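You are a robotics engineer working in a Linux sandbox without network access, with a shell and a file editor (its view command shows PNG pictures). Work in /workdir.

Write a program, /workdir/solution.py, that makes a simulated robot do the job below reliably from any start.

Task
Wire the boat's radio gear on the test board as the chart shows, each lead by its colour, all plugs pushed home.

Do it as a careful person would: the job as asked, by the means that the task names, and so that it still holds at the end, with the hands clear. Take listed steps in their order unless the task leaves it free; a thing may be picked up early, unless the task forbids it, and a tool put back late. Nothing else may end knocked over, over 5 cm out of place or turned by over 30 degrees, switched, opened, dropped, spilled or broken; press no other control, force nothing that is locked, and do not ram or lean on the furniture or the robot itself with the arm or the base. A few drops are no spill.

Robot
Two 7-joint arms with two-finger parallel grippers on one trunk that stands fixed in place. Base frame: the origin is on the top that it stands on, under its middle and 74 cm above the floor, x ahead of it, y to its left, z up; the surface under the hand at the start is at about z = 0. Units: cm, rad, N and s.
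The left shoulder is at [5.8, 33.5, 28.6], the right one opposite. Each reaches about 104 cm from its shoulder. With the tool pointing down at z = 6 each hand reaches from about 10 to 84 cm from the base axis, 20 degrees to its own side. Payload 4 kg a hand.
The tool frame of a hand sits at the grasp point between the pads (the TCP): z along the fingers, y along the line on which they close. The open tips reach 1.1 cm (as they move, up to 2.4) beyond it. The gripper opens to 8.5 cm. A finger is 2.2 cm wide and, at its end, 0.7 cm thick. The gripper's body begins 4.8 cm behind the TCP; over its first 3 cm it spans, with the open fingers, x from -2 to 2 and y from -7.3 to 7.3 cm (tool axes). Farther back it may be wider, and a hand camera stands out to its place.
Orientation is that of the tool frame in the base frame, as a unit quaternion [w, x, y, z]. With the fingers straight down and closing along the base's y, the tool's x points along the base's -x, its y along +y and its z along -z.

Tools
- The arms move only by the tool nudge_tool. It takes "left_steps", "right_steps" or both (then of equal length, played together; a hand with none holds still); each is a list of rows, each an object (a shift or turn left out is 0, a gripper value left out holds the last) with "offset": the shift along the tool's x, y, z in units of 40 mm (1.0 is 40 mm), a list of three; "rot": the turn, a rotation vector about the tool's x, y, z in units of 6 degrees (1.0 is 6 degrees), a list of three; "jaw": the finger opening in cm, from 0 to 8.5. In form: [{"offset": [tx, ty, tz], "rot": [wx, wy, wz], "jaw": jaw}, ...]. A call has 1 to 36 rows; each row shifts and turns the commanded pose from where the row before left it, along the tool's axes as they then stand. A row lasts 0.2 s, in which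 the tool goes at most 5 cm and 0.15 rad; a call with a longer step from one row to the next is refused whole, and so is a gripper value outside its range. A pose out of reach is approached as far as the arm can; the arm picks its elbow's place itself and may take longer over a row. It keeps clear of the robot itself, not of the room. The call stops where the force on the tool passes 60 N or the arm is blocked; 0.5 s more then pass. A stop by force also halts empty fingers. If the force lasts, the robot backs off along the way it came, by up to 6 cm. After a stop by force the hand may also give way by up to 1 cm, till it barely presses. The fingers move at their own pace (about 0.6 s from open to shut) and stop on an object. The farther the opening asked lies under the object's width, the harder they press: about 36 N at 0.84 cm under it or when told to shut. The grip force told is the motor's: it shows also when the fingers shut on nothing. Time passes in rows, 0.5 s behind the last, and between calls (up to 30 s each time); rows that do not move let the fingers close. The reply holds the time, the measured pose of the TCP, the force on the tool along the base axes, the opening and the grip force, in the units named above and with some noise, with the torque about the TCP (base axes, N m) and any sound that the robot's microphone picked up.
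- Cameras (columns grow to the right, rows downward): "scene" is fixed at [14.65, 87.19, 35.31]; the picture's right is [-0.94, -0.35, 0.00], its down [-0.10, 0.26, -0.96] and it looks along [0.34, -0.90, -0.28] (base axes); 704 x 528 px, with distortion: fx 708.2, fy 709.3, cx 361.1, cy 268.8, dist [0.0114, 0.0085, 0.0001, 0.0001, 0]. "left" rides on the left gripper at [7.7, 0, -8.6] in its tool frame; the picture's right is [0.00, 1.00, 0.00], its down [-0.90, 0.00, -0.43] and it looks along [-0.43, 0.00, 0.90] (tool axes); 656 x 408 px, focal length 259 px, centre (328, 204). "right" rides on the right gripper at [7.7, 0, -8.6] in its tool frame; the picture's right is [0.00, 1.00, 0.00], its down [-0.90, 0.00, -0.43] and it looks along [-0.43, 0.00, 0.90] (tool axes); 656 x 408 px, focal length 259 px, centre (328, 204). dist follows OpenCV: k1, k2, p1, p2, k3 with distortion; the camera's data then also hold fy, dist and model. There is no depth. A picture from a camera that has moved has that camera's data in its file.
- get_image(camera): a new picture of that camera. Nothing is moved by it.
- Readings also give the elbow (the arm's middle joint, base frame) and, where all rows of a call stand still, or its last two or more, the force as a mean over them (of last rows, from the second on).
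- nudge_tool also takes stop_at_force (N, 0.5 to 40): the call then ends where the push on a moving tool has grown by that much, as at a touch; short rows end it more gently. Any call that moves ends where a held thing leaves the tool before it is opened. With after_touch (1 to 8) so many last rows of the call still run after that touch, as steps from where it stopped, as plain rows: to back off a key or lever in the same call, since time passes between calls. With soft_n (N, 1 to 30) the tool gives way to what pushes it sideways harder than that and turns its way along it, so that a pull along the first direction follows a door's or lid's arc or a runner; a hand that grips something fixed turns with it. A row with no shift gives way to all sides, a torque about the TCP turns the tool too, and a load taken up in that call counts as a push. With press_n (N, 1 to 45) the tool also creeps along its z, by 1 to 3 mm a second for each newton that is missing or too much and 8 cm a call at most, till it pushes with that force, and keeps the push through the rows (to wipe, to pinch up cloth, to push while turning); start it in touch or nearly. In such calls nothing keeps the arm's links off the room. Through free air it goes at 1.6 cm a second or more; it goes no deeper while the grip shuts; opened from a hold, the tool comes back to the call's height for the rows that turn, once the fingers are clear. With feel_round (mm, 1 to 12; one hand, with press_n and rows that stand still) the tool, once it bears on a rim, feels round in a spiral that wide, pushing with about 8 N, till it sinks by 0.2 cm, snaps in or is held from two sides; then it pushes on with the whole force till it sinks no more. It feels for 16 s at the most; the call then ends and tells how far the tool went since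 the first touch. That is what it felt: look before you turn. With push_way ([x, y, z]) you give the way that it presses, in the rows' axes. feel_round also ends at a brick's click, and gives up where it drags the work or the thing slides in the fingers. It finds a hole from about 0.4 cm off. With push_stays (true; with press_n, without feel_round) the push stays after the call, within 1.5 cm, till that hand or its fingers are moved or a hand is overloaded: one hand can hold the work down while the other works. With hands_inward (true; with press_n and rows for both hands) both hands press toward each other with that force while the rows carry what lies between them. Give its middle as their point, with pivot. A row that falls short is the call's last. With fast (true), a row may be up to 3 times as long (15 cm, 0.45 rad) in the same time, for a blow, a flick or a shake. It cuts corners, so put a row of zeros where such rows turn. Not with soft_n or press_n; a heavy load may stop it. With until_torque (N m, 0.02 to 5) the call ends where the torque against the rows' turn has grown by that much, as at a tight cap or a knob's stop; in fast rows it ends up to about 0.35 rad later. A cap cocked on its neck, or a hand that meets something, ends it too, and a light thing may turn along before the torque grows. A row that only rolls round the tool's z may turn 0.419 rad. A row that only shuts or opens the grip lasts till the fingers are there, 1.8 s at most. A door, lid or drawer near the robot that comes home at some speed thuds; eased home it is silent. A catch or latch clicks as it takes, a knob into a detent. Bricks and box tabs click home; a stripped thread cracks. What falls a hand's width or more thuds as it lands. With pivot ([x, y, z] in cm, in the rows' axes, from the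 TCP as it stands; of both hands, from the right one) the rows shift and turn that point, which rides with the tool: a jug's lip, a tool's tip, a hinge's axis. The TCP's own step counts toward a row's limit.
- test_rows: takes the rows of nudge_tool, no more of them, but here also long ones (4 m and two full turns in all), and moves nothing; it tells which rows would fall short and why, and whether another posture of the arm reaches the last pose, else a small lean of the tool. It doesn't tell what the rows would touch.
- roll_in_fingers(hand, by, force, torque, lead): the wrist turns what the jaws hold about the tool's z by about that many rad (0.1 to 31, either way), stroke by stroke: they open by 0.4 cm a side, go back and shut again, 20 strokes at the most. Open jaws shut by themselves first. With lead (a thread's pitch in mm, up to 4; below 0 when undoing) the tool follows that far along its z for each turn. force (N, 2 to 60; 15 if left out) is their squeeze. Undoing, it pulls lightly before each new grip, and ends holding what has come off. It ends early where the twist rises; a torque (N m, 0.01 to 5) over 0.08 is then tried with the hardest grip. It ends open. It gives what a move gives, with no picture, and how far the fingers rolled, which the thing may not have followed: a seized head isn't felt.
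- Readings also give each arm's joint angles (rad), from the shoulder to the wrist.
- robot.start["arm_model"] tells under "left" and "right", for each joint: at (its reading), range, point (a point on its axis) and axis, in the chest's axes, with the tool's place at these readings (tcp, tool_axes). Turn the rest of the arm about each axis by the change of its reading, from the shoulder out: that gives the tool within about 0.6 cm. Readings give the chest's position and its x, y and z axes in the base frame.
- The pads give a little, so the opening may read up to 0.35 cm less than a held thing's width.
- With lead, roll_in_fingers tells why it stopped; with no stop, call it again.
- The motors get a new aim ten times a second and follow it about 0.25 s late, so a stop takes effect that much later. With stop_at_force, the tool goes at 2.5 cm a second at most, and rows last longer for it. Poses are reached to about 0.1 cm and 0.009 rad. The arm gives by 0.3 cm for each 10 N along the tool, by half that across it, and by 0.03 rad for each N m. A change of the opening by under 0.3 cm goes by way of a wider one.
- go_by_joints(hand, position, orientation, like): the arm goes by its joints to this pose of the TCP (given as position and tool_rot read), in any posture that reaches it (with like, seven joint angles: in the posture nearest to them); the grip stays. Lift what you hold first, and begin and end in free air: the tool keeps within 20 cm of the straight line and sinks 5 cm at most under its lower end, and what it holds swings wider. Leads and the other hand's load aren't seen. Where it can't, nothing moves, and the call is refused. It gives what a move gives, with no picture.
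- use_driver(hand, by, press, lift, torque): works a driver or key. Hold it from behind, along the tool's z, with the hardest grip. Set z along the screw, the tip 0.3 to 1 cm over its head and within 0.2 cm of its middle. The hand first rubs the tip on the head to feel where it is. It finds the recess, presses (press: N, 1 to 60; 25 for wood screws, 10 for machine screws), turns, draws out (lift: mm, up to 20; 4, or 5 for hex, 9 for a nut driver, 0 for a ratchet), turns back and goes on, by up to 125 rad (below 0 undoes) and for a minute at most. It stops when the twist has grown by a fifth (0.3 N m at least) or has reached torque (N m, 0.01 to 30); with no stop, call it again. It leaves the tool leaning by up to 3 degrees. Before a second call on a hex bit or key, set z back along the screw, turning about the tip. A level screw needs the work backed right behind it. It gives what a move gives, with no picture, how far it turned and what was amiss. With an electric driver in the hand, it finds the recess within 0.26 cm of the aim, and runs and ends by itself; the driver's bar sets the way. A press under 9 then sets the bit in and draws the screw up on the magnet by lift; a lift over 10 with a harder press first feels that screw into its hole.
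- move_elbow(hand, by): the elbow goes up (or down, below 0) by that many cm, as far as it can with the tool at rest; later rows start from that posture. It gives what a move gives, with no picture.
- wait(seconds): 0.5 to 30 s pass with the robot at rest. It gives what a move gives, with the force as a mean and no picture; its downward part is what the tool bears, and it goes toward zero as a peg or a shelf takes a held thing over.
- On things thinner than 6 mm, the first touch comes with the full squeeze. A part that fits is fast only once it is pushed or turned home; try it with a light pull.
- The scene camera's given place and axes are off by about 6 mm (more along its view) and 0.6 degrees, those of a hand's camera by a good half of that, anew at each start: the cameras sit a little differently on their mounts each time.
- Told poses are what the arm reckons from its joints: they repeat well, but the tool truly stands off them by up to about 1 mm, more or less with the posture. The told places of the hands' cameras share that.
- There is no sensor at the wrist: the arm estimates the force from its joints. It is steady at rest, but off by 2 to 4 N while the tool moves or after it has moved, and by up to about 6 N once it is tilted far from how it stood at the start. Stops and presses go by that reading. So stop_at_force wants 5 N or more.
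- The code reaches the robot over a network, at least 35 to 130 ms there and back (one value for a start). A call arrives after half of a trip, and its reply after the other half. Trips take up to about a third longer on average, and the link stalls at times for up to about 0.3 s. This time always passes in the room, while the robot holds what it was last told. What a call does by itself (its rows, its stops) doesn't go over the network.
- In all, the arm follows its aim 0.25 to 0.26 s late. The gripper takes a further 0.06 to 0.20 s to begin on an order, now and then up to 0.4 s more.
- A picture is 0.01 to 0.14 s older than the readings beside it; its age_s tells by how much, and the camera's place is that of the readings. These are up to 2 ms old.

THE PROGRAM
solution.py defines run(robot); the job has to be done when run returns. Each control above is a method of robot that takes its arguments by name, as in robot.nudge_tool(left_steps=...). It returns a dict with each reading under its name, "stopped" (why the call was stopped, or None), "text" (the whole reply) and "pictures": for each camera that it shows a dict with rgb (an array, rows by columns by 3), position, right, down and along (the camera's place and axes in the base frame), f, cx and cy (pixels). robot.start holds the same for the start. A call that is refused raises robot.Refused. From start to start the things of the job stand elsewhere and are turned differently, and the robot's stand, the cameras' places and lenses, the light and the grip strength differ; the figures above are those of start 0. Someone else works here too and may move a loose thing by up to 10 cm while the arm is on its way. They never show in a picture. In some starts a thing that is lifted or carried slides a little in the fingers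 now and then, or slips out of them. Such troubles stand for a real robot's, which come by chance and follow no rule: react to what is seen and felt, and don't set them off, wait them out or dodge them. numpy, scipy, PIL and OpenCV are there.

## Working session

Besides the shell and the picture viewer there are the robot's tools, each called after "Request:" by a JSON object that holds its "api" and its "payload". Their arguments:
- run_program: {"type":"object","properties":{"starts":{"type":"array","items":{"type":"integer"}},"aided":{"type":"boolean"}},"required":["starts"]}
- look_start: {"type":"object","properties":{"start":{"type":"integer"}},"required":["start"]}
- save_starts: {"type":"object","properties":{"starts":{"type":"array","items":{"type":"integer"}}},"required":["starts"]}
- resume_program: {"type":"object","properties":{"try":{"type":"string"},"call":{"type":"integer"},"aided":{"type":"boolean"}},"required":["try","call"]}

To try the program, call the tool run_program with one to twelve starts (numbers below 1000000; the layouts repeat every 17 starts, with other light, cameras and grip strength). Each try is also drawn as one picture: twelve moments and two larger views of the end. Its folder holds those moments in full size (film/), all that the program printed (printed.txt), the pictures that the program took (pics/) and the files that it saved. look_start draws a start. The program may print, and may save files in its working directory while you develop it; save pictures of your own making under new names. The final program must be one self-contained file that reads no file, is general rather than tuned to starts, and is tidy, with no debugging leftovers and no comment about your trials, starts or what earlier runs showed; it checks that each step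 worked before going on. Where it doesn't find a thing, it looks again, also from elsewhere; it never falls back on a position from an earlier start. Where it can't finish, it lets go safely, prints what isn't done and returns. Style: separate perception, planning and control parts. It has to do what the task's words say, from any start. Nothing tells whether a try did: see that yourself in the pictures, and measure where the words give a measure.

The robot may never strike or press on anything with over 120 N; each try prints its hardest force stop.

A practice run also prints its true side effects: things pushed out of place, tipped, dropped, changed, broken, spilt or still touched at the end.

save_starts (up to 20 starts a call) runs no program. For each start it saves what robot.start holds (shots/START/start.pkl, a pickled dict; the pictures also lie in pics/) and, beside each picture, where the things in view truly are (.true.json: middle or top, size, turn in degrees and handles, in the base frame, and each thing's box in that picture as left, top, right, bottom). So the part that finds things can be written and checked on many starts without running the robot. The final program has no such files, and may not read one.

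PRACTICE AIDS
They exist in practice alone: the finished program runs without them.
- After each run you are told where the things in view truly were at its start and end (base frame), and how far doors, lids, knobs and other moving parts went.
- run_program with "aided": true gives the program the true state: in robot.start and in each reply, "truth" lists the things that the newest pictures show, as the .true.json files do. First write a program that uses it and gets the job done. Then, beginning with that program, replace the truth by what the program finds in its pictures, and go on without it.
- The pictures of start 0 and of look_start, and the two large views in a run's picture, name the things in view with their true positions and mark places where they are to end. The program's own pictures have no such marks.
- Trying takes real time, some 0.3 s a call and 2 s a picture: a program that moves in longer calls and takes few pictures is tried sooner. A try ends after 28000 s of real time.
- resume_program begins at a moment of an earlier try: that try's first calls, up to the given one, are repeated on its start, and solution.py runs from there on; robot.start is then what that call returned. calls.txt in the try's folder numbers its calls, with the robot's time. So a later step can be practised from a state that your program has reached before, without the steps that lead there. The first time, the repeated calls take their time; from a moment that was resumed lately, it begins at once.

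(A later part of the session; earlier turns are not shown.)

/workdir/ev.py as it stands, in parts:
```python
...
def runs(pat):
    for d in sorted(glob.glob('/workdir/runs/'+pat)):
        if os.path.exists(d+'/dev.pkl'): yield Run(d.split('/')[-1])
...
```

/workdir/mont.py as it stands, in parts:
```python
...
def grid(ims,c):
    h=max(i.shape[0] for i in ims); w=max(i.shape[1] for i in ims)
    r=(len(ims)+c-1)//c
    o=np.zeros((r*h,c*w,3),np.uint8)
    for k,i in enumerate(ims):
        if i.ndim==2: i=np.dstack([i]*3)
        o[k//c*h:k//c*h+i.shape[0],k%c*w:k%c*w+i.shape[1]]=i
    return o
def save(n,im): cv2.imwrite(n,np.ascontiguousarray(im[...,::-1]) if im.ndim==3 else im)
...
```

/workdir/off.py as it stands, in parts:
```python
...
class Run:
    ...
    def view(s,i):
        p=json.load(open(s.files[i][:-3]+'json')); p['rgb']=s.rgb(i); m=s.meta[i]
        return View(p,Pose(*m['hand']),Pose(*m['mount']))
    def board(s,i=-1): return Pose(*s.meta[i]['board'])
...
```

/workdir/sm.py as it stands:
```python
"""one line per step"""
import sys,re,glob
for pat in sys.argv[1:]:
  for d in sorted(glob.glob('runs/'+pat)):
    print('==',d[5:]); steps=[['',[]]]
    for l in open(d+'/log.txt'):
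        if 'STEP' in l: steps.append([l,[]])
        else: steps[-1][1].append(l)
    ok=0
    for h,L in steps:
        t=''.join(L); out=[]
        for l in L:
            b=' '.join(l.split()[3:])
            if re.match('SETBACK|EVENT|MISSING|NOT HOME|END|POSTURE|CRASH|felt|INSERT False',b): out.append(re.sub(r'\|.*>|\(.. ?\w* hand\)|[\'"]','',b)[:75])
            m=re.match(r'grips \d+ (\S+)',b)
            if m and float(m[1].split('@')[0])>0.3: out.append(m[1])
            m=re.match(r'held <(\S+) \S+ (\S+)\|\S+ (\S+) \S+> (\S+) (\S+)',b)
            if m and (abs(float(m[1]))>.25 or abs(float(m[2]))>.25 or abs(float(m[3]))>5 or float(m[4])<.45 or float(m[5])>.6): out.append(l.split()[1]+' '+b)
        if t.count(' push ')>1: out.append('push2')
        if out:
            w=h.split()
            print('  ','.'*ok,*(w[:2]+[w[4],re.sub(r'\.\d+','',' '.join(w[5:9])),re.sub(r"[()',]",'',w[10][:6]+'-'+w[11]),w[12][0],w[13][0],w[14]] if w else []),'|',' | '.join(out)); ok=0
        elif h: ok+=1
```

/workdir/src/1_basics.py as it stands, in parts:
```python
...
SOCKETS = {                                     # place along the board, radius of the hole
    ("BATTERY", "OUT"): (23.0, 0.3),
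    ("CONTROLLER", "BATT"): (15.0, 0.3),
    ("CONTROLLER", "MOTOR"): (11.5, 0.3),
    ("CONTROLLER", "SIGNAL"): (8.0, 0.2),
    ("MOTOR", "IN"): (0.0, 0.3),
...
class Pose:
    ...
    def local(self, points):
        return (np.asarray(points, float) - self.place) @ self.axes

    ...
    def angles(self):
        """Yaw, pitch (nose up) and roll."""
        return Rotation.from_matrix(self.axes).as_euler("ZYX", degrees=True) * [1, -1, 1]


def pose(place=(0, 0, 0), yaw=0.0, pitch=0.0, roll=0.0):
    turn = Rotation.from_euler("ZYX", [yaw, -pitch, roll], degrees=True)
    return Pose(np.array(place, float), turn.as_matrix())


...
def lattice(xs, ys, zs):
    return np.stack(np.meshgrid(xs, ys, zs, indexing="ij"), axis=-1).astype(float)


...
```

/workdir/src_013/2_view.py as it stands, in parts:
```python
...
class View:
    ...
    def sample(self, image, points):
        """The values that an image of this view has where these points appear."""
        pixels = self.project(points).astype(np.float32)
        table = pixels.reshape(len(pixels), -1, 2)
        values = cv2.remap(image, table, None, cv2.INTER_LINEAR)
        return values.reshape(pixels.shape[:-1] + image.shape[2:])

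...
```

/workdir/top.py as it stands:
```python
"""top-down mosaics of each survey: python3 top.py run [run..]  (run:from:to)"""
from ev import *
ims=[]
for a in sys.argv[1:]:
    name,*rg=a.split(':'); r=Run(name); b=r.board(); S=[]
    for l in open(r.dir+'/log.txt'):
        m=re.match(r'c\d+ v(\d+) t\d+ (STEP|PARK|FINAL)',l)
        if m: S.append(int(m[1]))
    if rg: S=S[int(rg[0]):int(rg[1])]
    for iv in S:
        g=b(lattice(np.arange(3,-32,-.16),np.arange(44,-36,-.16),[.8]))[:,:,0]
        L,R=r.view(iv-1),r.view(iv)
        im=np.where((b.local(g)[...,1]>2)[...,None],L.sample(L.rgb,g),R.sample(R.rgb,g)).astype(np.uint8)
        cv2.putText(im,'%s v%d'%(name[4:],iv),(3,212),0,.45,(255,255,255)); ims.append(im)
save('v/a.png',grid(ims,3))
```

```bash
cd /workdir && python3 sm.py '015*' | cut -c1-200; grep -v "survey\|order" runs/015_start90321/log.txt | grep -A9 "STEP red" | cut -c1-160; grep "home?" runs/015_start90321/log.txt; grep "home?" runs/014_start204/log.txt; python3 top.py 015_start90321:0:200
```

```text
== 015_start123422
   ..... c157 v47 yellow <32 16 1|71 -6 CONT-MOTOR r F 0 | 0.51@0.1/2.2/z2.5/r0.0
   . c203 v59 red <37 16 0|17 -3 BATT-OUT l F 0 | END real 587.65 cpu 25.32
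== 015_start1237
   ......... c241 v69 yellow <34 13 1|64 -6 CONT-MOTOR l F 0 | END real 717.25 cpu 29.20
== 015_start212
   ......... c243 v69 blue <34 -19 1|-38 -2 SERV-IN r F 0 | END real 704.84 cpu 28.18
== 015_start213
   .... c129 v40 white <33 -8 0|-35 5 CONT-SIGNAL l F 0 | v44 held <0.07 -0.02 0.06|-0.4 5.9 0.1> 0.75 0.54
   .... c244 v70 blue <30 -36 0|-53 9 SERV-IN l F 12 | v74 held <0.21 -0.05 0.38|-0.3 17.1 0.1> 0.82 1.56
    c266 v76 blue <33 -30 0|-28 5 SERV-IN r F -6 | END real 750.04 cpu 29.87
== 015_start214
   ....... c187 v55 blue <29 -8 0|38 -3 RECE-CH1 l F 0 | 0.89@0.1/1.9/z2.5/r0.0 | v59 held <0.31 -0.09 0.17|0.0 -3.8 -0.0> 1.00 0.67
   ... c279 v79 yellow <35 17 0|56 -3 CONT-MOTOR r F 0 | END real 760.22 cpu 33.13
== 015_start215
   ......... c244 v70 blue <30 -24 0|-49 -2 SERV-IN l F 0 | END real 706.93 cpu 28.82
== 015_start216
   ....... c198 v58 yellow <35 12 1|55 -2 CONT-MOTOR l F 0 | v62 held <0.00 0.03 -0.04|0.2 -5.8 -0.1> 0.95 0.53
   . c244 v70 blue <34 -34 0|-49 -3 SERV-IN r F 0 | END real 693.52 cpu 28.89
== 015_start40218
   ...... c172 v51 blue <30 -15 0|52 -5 RECE-CH1 l F 0 | v55 held <-0.06 0.06 -0.07|0.1 -7.1 -0.0> 1.00 0.65
   .. c241 v69 yellow <34 13 0|64 -2 CONT-MOTOR l F 0 | END real 741.90 cpu 28.53
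== 015_start5320
   .. c87 v29 yellow <29 14 1|-14 -0 PARK-22/12 r F 0 | 0.43@-0.3/2.2/z2.8/r0.0
   .... c198 v58 yellow <27 23 0|85 -1 CONT-MOTOR r F 0 | 0.90@-0.8/2.2/z2.8/r0.0
   .. c263 v75 blue <31 -24 0|-59 -1 SERV-IN l F 0 | END real 742.87 cpu 30.89
== 015_start654323
   ....... c187 v55 blue <29 -8 0|29 11 RECE-CH1 l F 0 | 0.35@-0.3/2.2/z3.0/r0.0 | v59 held <0.19 0.08 0.00|0.4 -17.7 -0.0> 0.88 1.61
   .. c255 v73 white <36 2 0|23 -3 CONT-SIGNAL l F 0 | v77 held <0.10 -0.02 0.01|-0.1 -2.0 0.1> 0.43 0.18
   . c301 v85 yellow <35 17 0|56 -5 CONT-MOTOR l F 0 | END real 805.27 cpu 34.06
== 015_start777219
   ......... c241 v69 yellow <35 13 0|63 -3 CONT-MOTOR l F 0 | END real 726.68 cpu 28.07
== 015_start90321
   ........ c209 v61 white <32 -14 0|-64 0 RECE-CH2 r F 0 | v65 held <0.15 0.03 0.10|0.5 5.1 -0.1> 0.93 0.46
   . c255 v73 yellow <34 25 0|69 -1 CONT-MOTOR l F 0 | 1.29@-2.7/1.4/z2.5/r4.6 | EVENT left heard: pop
    c274 v78 yellow <36 14 0|33 -8 CONT-MOTOR l F 0 | NOT HOME (CONTROLLER, BATT) | NOT HOME (RECEIVER, CH1) | NOT HOME (SERVO, IN)
   .. c353 v100 blue <33 -23 0|-54 -2 SERV-IN l F 0 | END real 922.97 cpu 37.59
c140 v43 t239 STEP red <38.32 19.18 0.74|6.0 -5.4 -3.6> ('BATTERY', 'OUT') left False 0
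c145 v45 t249    close red <38.27 19.14 0.53|3.9 -1.1 1.0> 2.72 err
c147 v46 t250    fine red <38.32 19.14 0.64|3.8 0.4 2.0> 0.91 err
c147 v46 t250    grips 9 0.00@-0.3/2.2/z2.5/r0.0 0.14@0.1/2.2/z2.5/r0.0 0.00@-0.3/2.2/z2.5/r0.0
c154 v47 t264    front <0.29 -0.00 -1.88|0.0 0.7 0.0> 1.40 world <40.53 24.98 3.05|-0.0 -0.1 0.2> err
c154 v47 t264    held <0.06 -0.01 0.03|-0.0 -1.2 -0.0> 0.96 0.12
c154 v47 t264    seen red <40.56 24.97 3.06|0.0 -0.7 0.2> None err
c154 v47 t264    socket [1.32 0.02 0.00]
c156 v47 t270    push 18 1 <0.05 -0.02 -0.03|-0.3 -0.5 0.5> [-1.0, -1.2, 0.6]
c156 v47 t270 INSERT True -0.05
c163 v49 t279 STEP red <39.18 10.54 0.73|-19.3 -0.7 3.5> ('CONTROLLER', 'BATT') left False 0
c168 v51 t288    close red <39.15 10.51 0.55|-18.9 -2.2 1.6> 2.75 err
c170 v52 t290    fine red <39.18 10.50 0.61|-19.3 -0.5 1.3> 0.93 err
c170 v52 t290    grips 10 0.00@-0.3/2.2/z2.5/r0.0 0.14@0.1/2.2/z2.5/r0.0 0.00@-0.3/2.2/z2.5/r0.0
c177 v53 t304    front <0.34 0.00 -1.87|0.0 -0.3 0.0> 1.40 world <40.50 16.88 3.07|0.1 -0.1 -0.0> err
c177 v53 t304    held <0.05 0.02 0.02|0.0 -1.3 -0.0> 0.92 0.12
c177 v53 t304    seen red <40.52 16.90 3.09|0.1 -0.7 -0.0> None err
c177 v53 t304    socket [1.32 0.02 0.00]
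c179 v53 t309    push 18 1 <0.04 0.04 -0.08|-0.2 -0.7 -0.2> [-1.8, 0.0, -0.6]
c179 v53 t309 INSERT True -0.04
--
c307 v88 t538 STEP red <40.09 6.95 1.09|-30.2 -18.8 3.5> ('CONTROLLER', 'BATT') left False 0
c312 v90 t546    close red <40.07 6.92 1.06|-30.8 -16.7 1.5> 2.78 err
c314 v91 t548    fine red <40.05 6.94 1.00|-31.0 -18.1 1.0> 0.98 err
c314 v91 t548    grips 10 0.00@-0.3/2.2/z2.8/r0.0 0.14@0.1/2.2/z2.7/r0.0 0.00@-0.3/2.2/z2.8/r0.0
c321 v92 t562    front <0.20 -0.00 -1.76|0.0 -0.5 0.0> 1.40 world <40.64 16.95 2.95|-0.0 0.2 -0.2> err
c321 v92 t562    held <0.02 -0.03 0.03|-0.1 1.4 0.0> 0.94 0.12
c321 v92 t562    seen red <40.65 16.93 2.96|0.0 0.9 -0.2> None err
c321 v92 t562    socket [1.28 -0.00 -0.00]
c323 v92 t567    push 18 1 <0.01 0.00 -0.08|-0.3 -0.2 0.3> [-2.1, -0.7, 1.3]
c323 v92 t567 INSERT True -0.01
c298 v84 t525    home? red <-0.14 -0.03 0.00|3.5 -0.1 -0.5> 1.00
c298 v84 t525    home? red <0.13 -0.00 0.00|0.3 -0.0 -1.7> 0.10
c298 v84 t525    home? yellow <0.02 0.03 -0.00|0.1 -0.1 -4.8> 1.00
c298 v84 t525    home? white <0.00 0.00 -0.00|0.3 -0.0 -1.0> 0.93
c303 v86 t533    home? yellow <0.02 0.03 -0.00|1.3 -0.2 -2.2> 0.96
c303 v86 t533    home? white <-0.04 -0.04 -0.01|-0.4 0.1 2.7> 0.92
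c303 v86 t533    home? blue <0.00 0.00 0.00|0.0 -0.0 0.0> 0.00
c303 v86 t533    home? blue <0.04 -0.00 -0.00|-0.0 -0.0 0.6> 0.01
c377 v106 t663    home? red <-0.14 -0.03 0.00|3.0 -0.2 -1.6> 1.00
c377 v106 t663    home? red <0.03 0.01 -0.00|-0.1 0.7 3.0> 0.82
c377 v106 t663    home? yellow <0.06 0.02 -0.00|0.3 -0.1 -4.3> 0.99
c377 v106 t663    home? white <-0.04 -0.02 0.00|0.2 -0.0 -1.9> 0.92
c382 v108 t672    home? yellow <0.01 0.03 -0.00|1.0 -0.2 -1.3> 0.96
c382 v108 t672    home? white <-0.03 -0.03 -0.01|0.3 -0.3 3.1> 0.97
c382 v108 t672    home? blue <-0.01 -0.01 0.00|-0.6 0.1 -4.6> 1.00
c382 v108 t672    home? blue <-0.00 -0.00 0.00|0.1 0.0 -14.4> 0.88
c344 v96 t626    home? red <0.06 0.02 -0.00|0.7 -0.2 -1.4> 0.97
c344 v96 t626    home? red <0.11 -0.05 0.00|2.3 0.4 4.0> 0.80
c344 v96 t626    home? yellow <0.06 -0.01 -0.00|-0.0 -0.1 1.3> 0.99
c344 v96 t626    home? white <0.04 -0.02 -0.00|0.9 0.0 0.5> 0.88
c349 v98 t634    home? yellow <0.06 0.02 -0.00|0.8 -0.3 -1.5> 0.96
c349 v98 t634    home? white <0.04 -0.01 -0.01|-0.3 -0.2 1.7> 0.92
c349 v98 t634    home? blue <0.04 0.00 0.00|-0.6 0.2 -6.6> 1.00
c349 v98 t634    home? blue <0.05 -0.01 0.00|-1.0 0.2 -13.5> 0.85
```

View /workdir/runs/015_start90321/film.png

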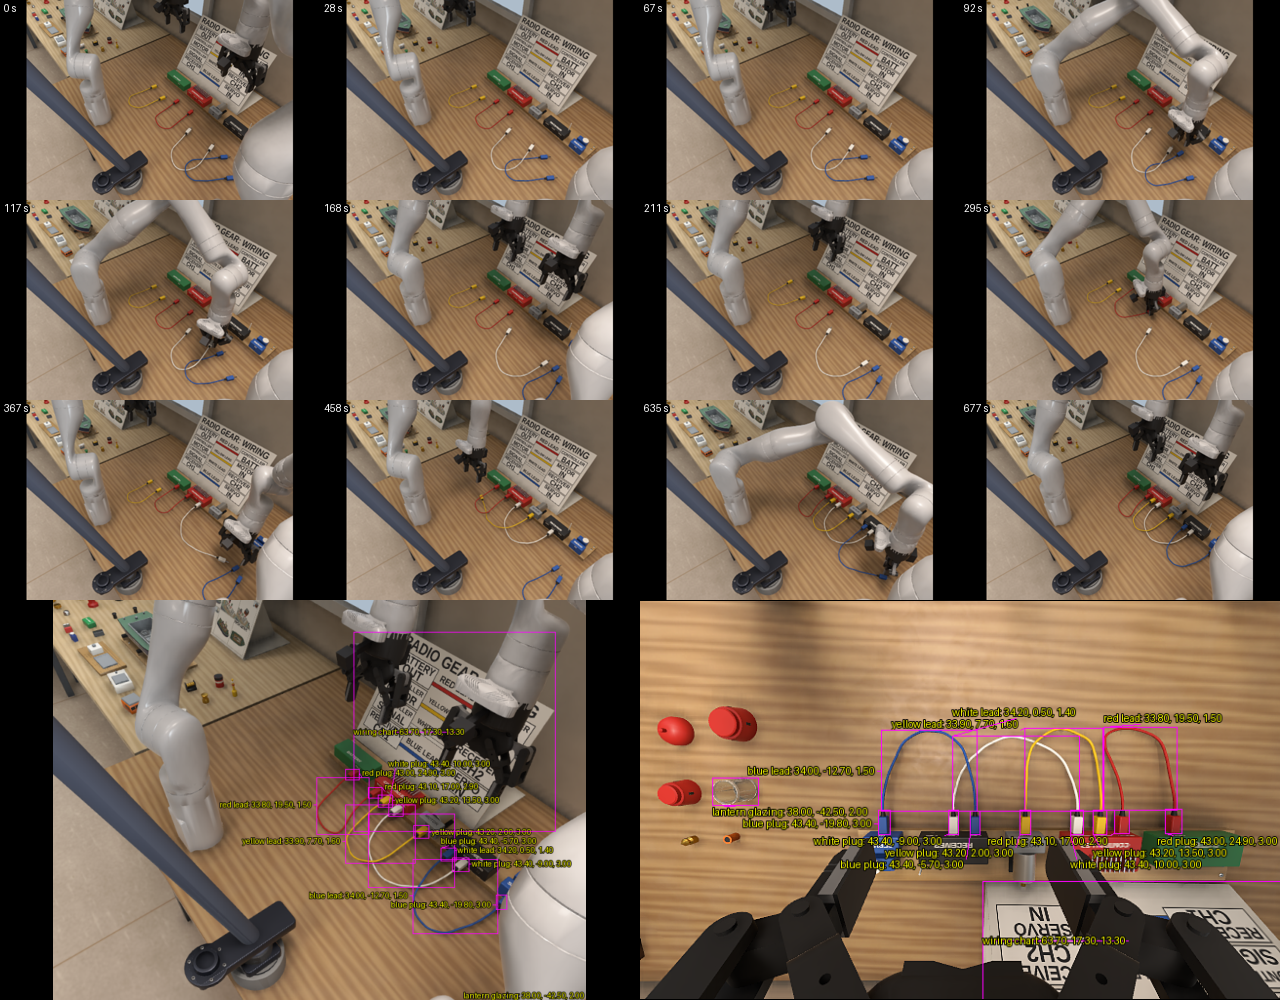

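View /workdir/v/a.png

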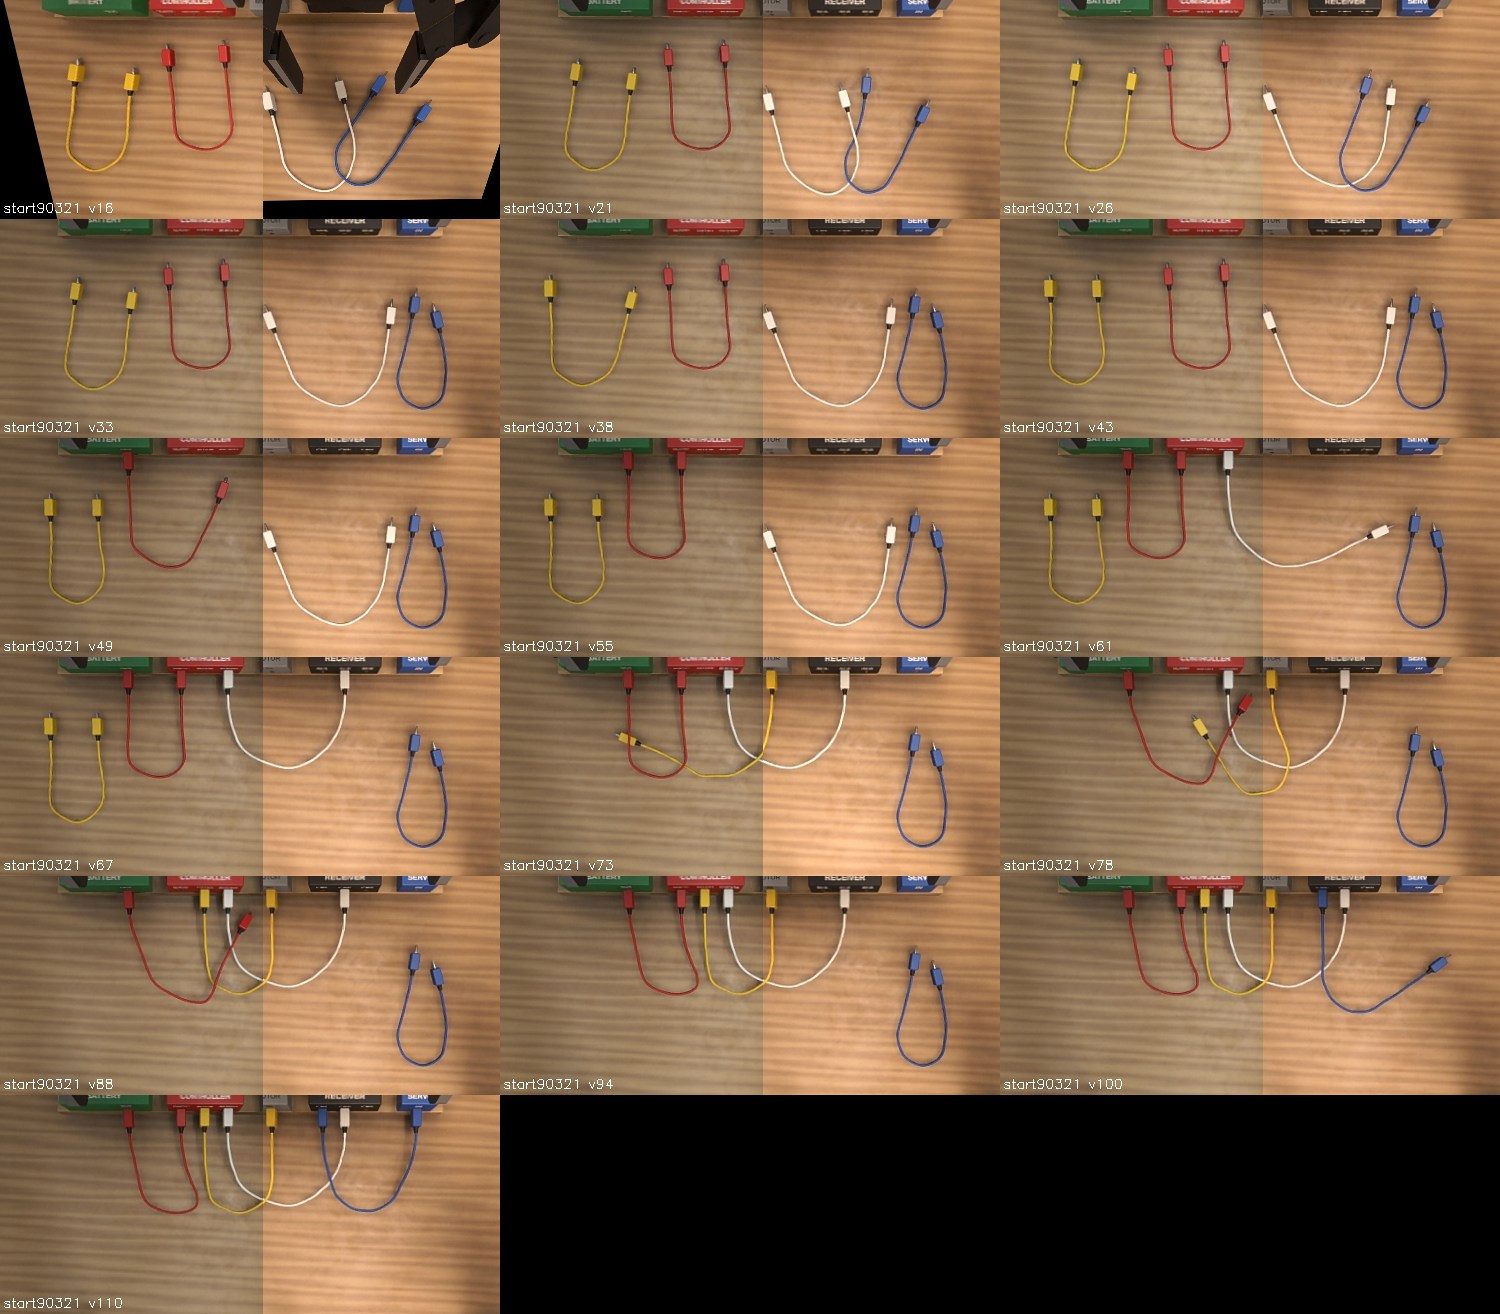

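```bash
cd /workdir && cat top.py; cat > fin.py <<'EOF'
"""for each run: the survey before the last yellow step(s) and the final state"""
from ev import *
def mosaic(r,i):
    b=r.board(i); b=pose(b.place*[1,1,0],b.angles[0])
    G=b(lattice(np.arange(2,-24,-.16),np.arange(32,-8,-.16),[1.2])[:,:,0])
    v=r.view(i-1)
    im=v.sample(v.rgb,G).astype(np.uint8).copy()
    cv2.putText(im,r.dir.split('start')[-1]+' v%d'%i,(2,im.shape[0]-4),0,.4,(255,255,255),1)
    return im
ims=[]
for pat in sys.argv[1:]:
  for r in runs(pat):
    L=open(r.dir+'/log.txt').read()
    m=re.findall(r"c\d+ v(\d+) t\d+ STEP yellow .*'CONTROLLER', 'MOTOR'",L)
    ims+=[mosaic(r,int(m[0])),mosaic(r,len(r.meta)-1)]
save('v/a.png',grid(ims,6))
EOF
python3 fin.py '014*' '015*'
```

```text
"""top-down mosaics of each survey: python3 top.py run [run..]  (run:from:to)"""
from ev import *
ims=[]
for a in sys.argv[1:]:
    name,*rg=a.split(':'); r=Run(name); b=r.board(); S=[]
    for l in open(r.dir+'/log.txt'):
        m=re.match(r'c\d+ v(\d+) t\d+ (STEP|PARK|FINAL)',l)
        if m: S.append(int(m[1]))
    if rg: S=S[int(rg[0]):int(rg[1])]
    for iv in S:
        g=b(lattice(np.arange(3,-32,-.16),np.arange(44,-36,-.16),[.8]))[:,:,0]
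        L,R=r.view(iv-1),r.view(iv)
        im=np.where((b.local(g)[...,1]>2)[...,None],L.sample(L.rgb,g),R.sample(R.rgb,g)).astype(np.uint8)
        cv2.putText(im,'%s v%d'%(name[4:],iv),(3,212),0,.45,(255,255,255)); ims.append(im)
save('v/a.png',grid(ims,3))
```

View /workdir/v/a.png

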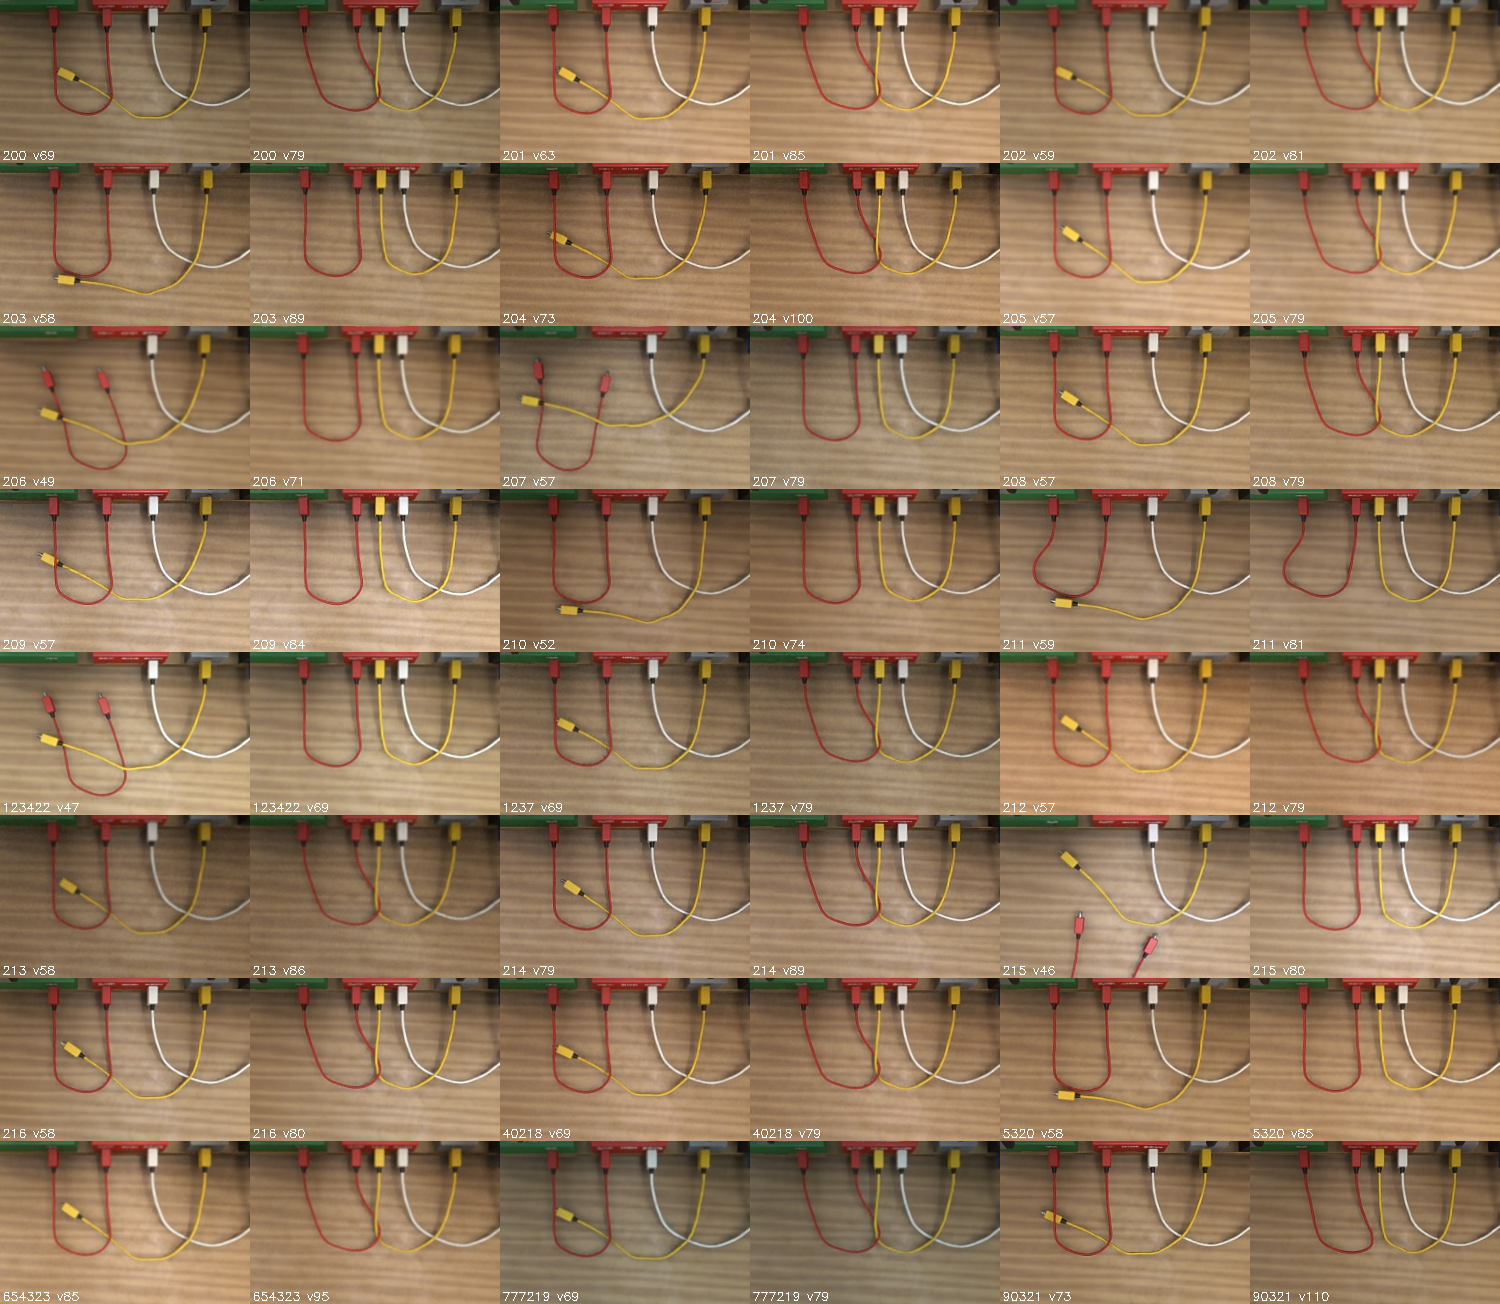

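```bash
cd /workdir && cat simplan.py; cat > drag.py <<'EOF'
from ev import *
rows=[]
for pat in ('011*','012*','014*','015*'):
  for r in runs(pat):
    b=r.board(); b=pose(b.place*[1,1,0],b.angles[0])
    S={}; steps=[]
    for l in open(r.dir+'/log.txt'):
        m=re.match(r'c\d+ v(\d+) t\d+ +survey (\w+) <(.*?)\|(.*?)> (\S+)',l)
        if m and float(m[5])>2: S.setdefault(int(m[1]),[]).append((m[2],b.local([float(x) for x in m[3].split()]),float(m[4].split()[0])))
        m=re.match(r"c\d+ v(\d+) t\d+ STEP (\w+) <(.*?)\|.*?> (\(.*?\))",l)
        if m: steps.append((int(m[1]),m[2],b.local([float(x) for x in m[3].split()]),eval(m[4])))
    for (v,c,p,s),(v2,*_) in zip(steps,steps[1:]):
        if s not in SOCKETS: continue
        o=[q for q in S[v] if q[0]==c and np.linalg.norm(q[1]-p)>2.5 and q[1][0]<-2.5]
        n=[q for q in S[v2] if q[0]==c and q[1][0]<-2.5]
        if len(o)==1 and len(n)==1:
            y=SOCKETS[s][0]; sg=np.sign(o[0][1][1]-y)
            rows.append((c,round(o[0][1][0]),round(sg*(o[0][1][1]-y)),round(sg*o[0][2]),'->',round(n[0][1][0],1),round(sg*(n[0][1][1]-y),1),round(sg*n[0][2]),r.dir.split('/')[-1]))
seen=set()
for r in sorted(rows,key=lambda r:(r[1],r[2])):
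    k=(r[1]//2,r[2]//3)
    if k in seen: continue
    seen.add(k); print(*r)
EOF
python3 drag.py; grep -h "home?" runs/01[0-5]*/log.txt | sed 's/[<|>]/ /g' | awk '$NF>0.5{y=$9<0?-$9:$9; printf "%.2f %s %s %s\n",$6-0.7*y/57.3,$5,$6,$9}' | sort -n | (head -16; wc -l)
```

```text
"""plan offline from the first survey of each run"""
from ev import *
import time
W={('BATTERY','OUT'):'red',('CONTROLLER','BATT'):'red',('CONTROLLER','MOTOR'):'yellow',('MOTOR','IN'):'yellow',('CONTROLLER','SIGNAL'):'white',('RECEIVER','CH2'):'white',('RECEIVER','CH1'):'blue',('SERVO','IN'):'blue'}
off.note=lambda *a:None
class Rb:
    start=load(0)
for i in range(17):
    T={}
    for k in (i,i+17,i+34):
      for f in glob.glob(f'shots/{k}/pics/*.true.json'):
        J=json.load(open(f)); J=J if isinstance(J,list) else J['things']
        for t in J:
            if t['name'].endswith('plug') and not any(u['name']==t['name'] and np.linalg.norm(np.subtract(u['centre'],t['centre']))<1 for u in T.values()): T[len(T)]=t
    r=Run(sorted(glob.glob(f'runs/00[5-9]_start{i}'))[-1][5:]); b=r.board(); b=pose(b.place*[1,1,0],b.angles[0])
    job=Job(Rb); job.board=b; job.find_spots()
    loose=[Plug(t['name'].split()[0],pose(t['centre'],t['yaw']+90)) for t in T.values()]; seated=set(); hist=[]; out=[]; t0=time.time()
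    while loose and len(out)<16:
        P=np.vstack([p.pose(lattice(np.arange(-13,2,.5),[0],[0]).reshape(-1,3)) for p in loose+[Plug(W[s],seat_pose(b,s)) for s in seated]]); L=np.repeat([COLOURS.index(c) for c in [p.colour for p in loose]+[W[s] for s in seated]],30)
        lay=Layout(b,W,seated,loose,(P,L),job.spots,hist); p,g,s=lay.next_step(); hist=hist+[p]; loose.remove(p)
        a=job.choose_arm(job.arms,p,g)
        if s: seated.add(s); out.append('%s%d'%(p.colour[0].upper(),SOCKETS[s][0]))
        else: loose.append(Plug(p.colour,g)); out.append('[%s %d,%d>%d,%d %s%d]'%(p.colour[0],*lay.place(p),*b.local(g.place)[:2],a[0].name[0],a[2]))
    print(i,len(T),*out,'%.1fs'%(time.time()-t0))
blue -20 16 34 -> -18.9 16.1 82 011_start57
yellow -20 24 20 -> -17.6 21.3 87 011_start57
yellow -18 26 25 -> -16.7 21.5 84 014_start203
yellow -18 27 34 -> -16.3 22.0 84 014_start211
blue -16 16 1 -> -14.9 16.5 38 011_start61
white -16 18 18 -> -15.1 17.5 49 011_start57
blue -15 14 -6 -> -14.4 14.4 57 014_start209
blue -14 14 20 -> -13.8 14.2 52 014_start200
blue -14 15 21 -> -13.8 14.4 50 015_start1237
white -14 19 28 -> -14.0 18.6 46 014_start211
white -12 15 -34 -> -10.9 14.6 26 014_start206
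blue -12 19 -3 -> -10.9 18.4 54 014_start205
white -12 24 12 -> -12.7 25.1 59 014_start200
white -12 27 10 -> -11.9 24.8 66 012_start85
blue -11 14 -26 -> -10.3 13.4 37 011_start59
yellow -11 31 -29 -> -12.0 24.2 70 014_start206
red -10 15 43 -> -10.2 14.8 44 011_start116
white -10 19 23 -> -9.7 18.7 34 011_start71
yellow -10 32 6 -> -10.1 24.3 67 012_start133
red -9 14 14 -> -8.7 13.4 30 011_start61
blue -9 21 -4 -> -8.8 20.4 54 011_start60
white -8 17 13 -> -7.9 16.8 24 011_start61
white -8 18 -26 -> -7.6 17.3 25 011_start46
yellow -8 36 21 -> -11.0 25.3 66 011_start116
red -7 10 27 -> -7.3 10.1 20 014_start206
red -7 14 -22 -> -6.8 13.8 25 014_start209
yellow -7 32 4 -> -9.9 27.3 77 011_start71
red -6 13 -46 -> -5.6 12.6 16 011_start60
red -6 15 -4 -> -5.4 14.5 20 011_start51
yellow -6 36 8 -> -9.3 20.8 56 011_start55
red -5 11 6 -> -4.9 11.0 6 011_start71
white -5 18 -11 -> -5.0 17.3 18 011_start55
red -4 16 -1 -> -4.2 16.1 8 014_start202
yellow -4 23 0 -> -4.9 21.4 44 015_start215
-0.18 red -0.14 3.0
-0.18 red -0.14 3.5
-0.13 white -0.12 -0.5
-0.13 white -0.12 0.5
-0.09 red -0.08 0.8
-0.09 white -0.08 0.6
-0.09 white -0.09 -0.4
-0.08 red -0.03 3.8
-0.08 white -0.08 0.1
-0.07 blue -0.05 -1.3
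-0.07 white -0.06 0.5
-0.07 white -0.06 0.5
-0.07 white -0.06 0.8
-0.07 white -0.07 -0.1
-0.06 red -0.01 3.7
-0.06 white -0.05 0.6
109
```

```bash
cd /workdir && python3 top.py 015_start215 014_start203:0:7
```

```text
(no output)
```

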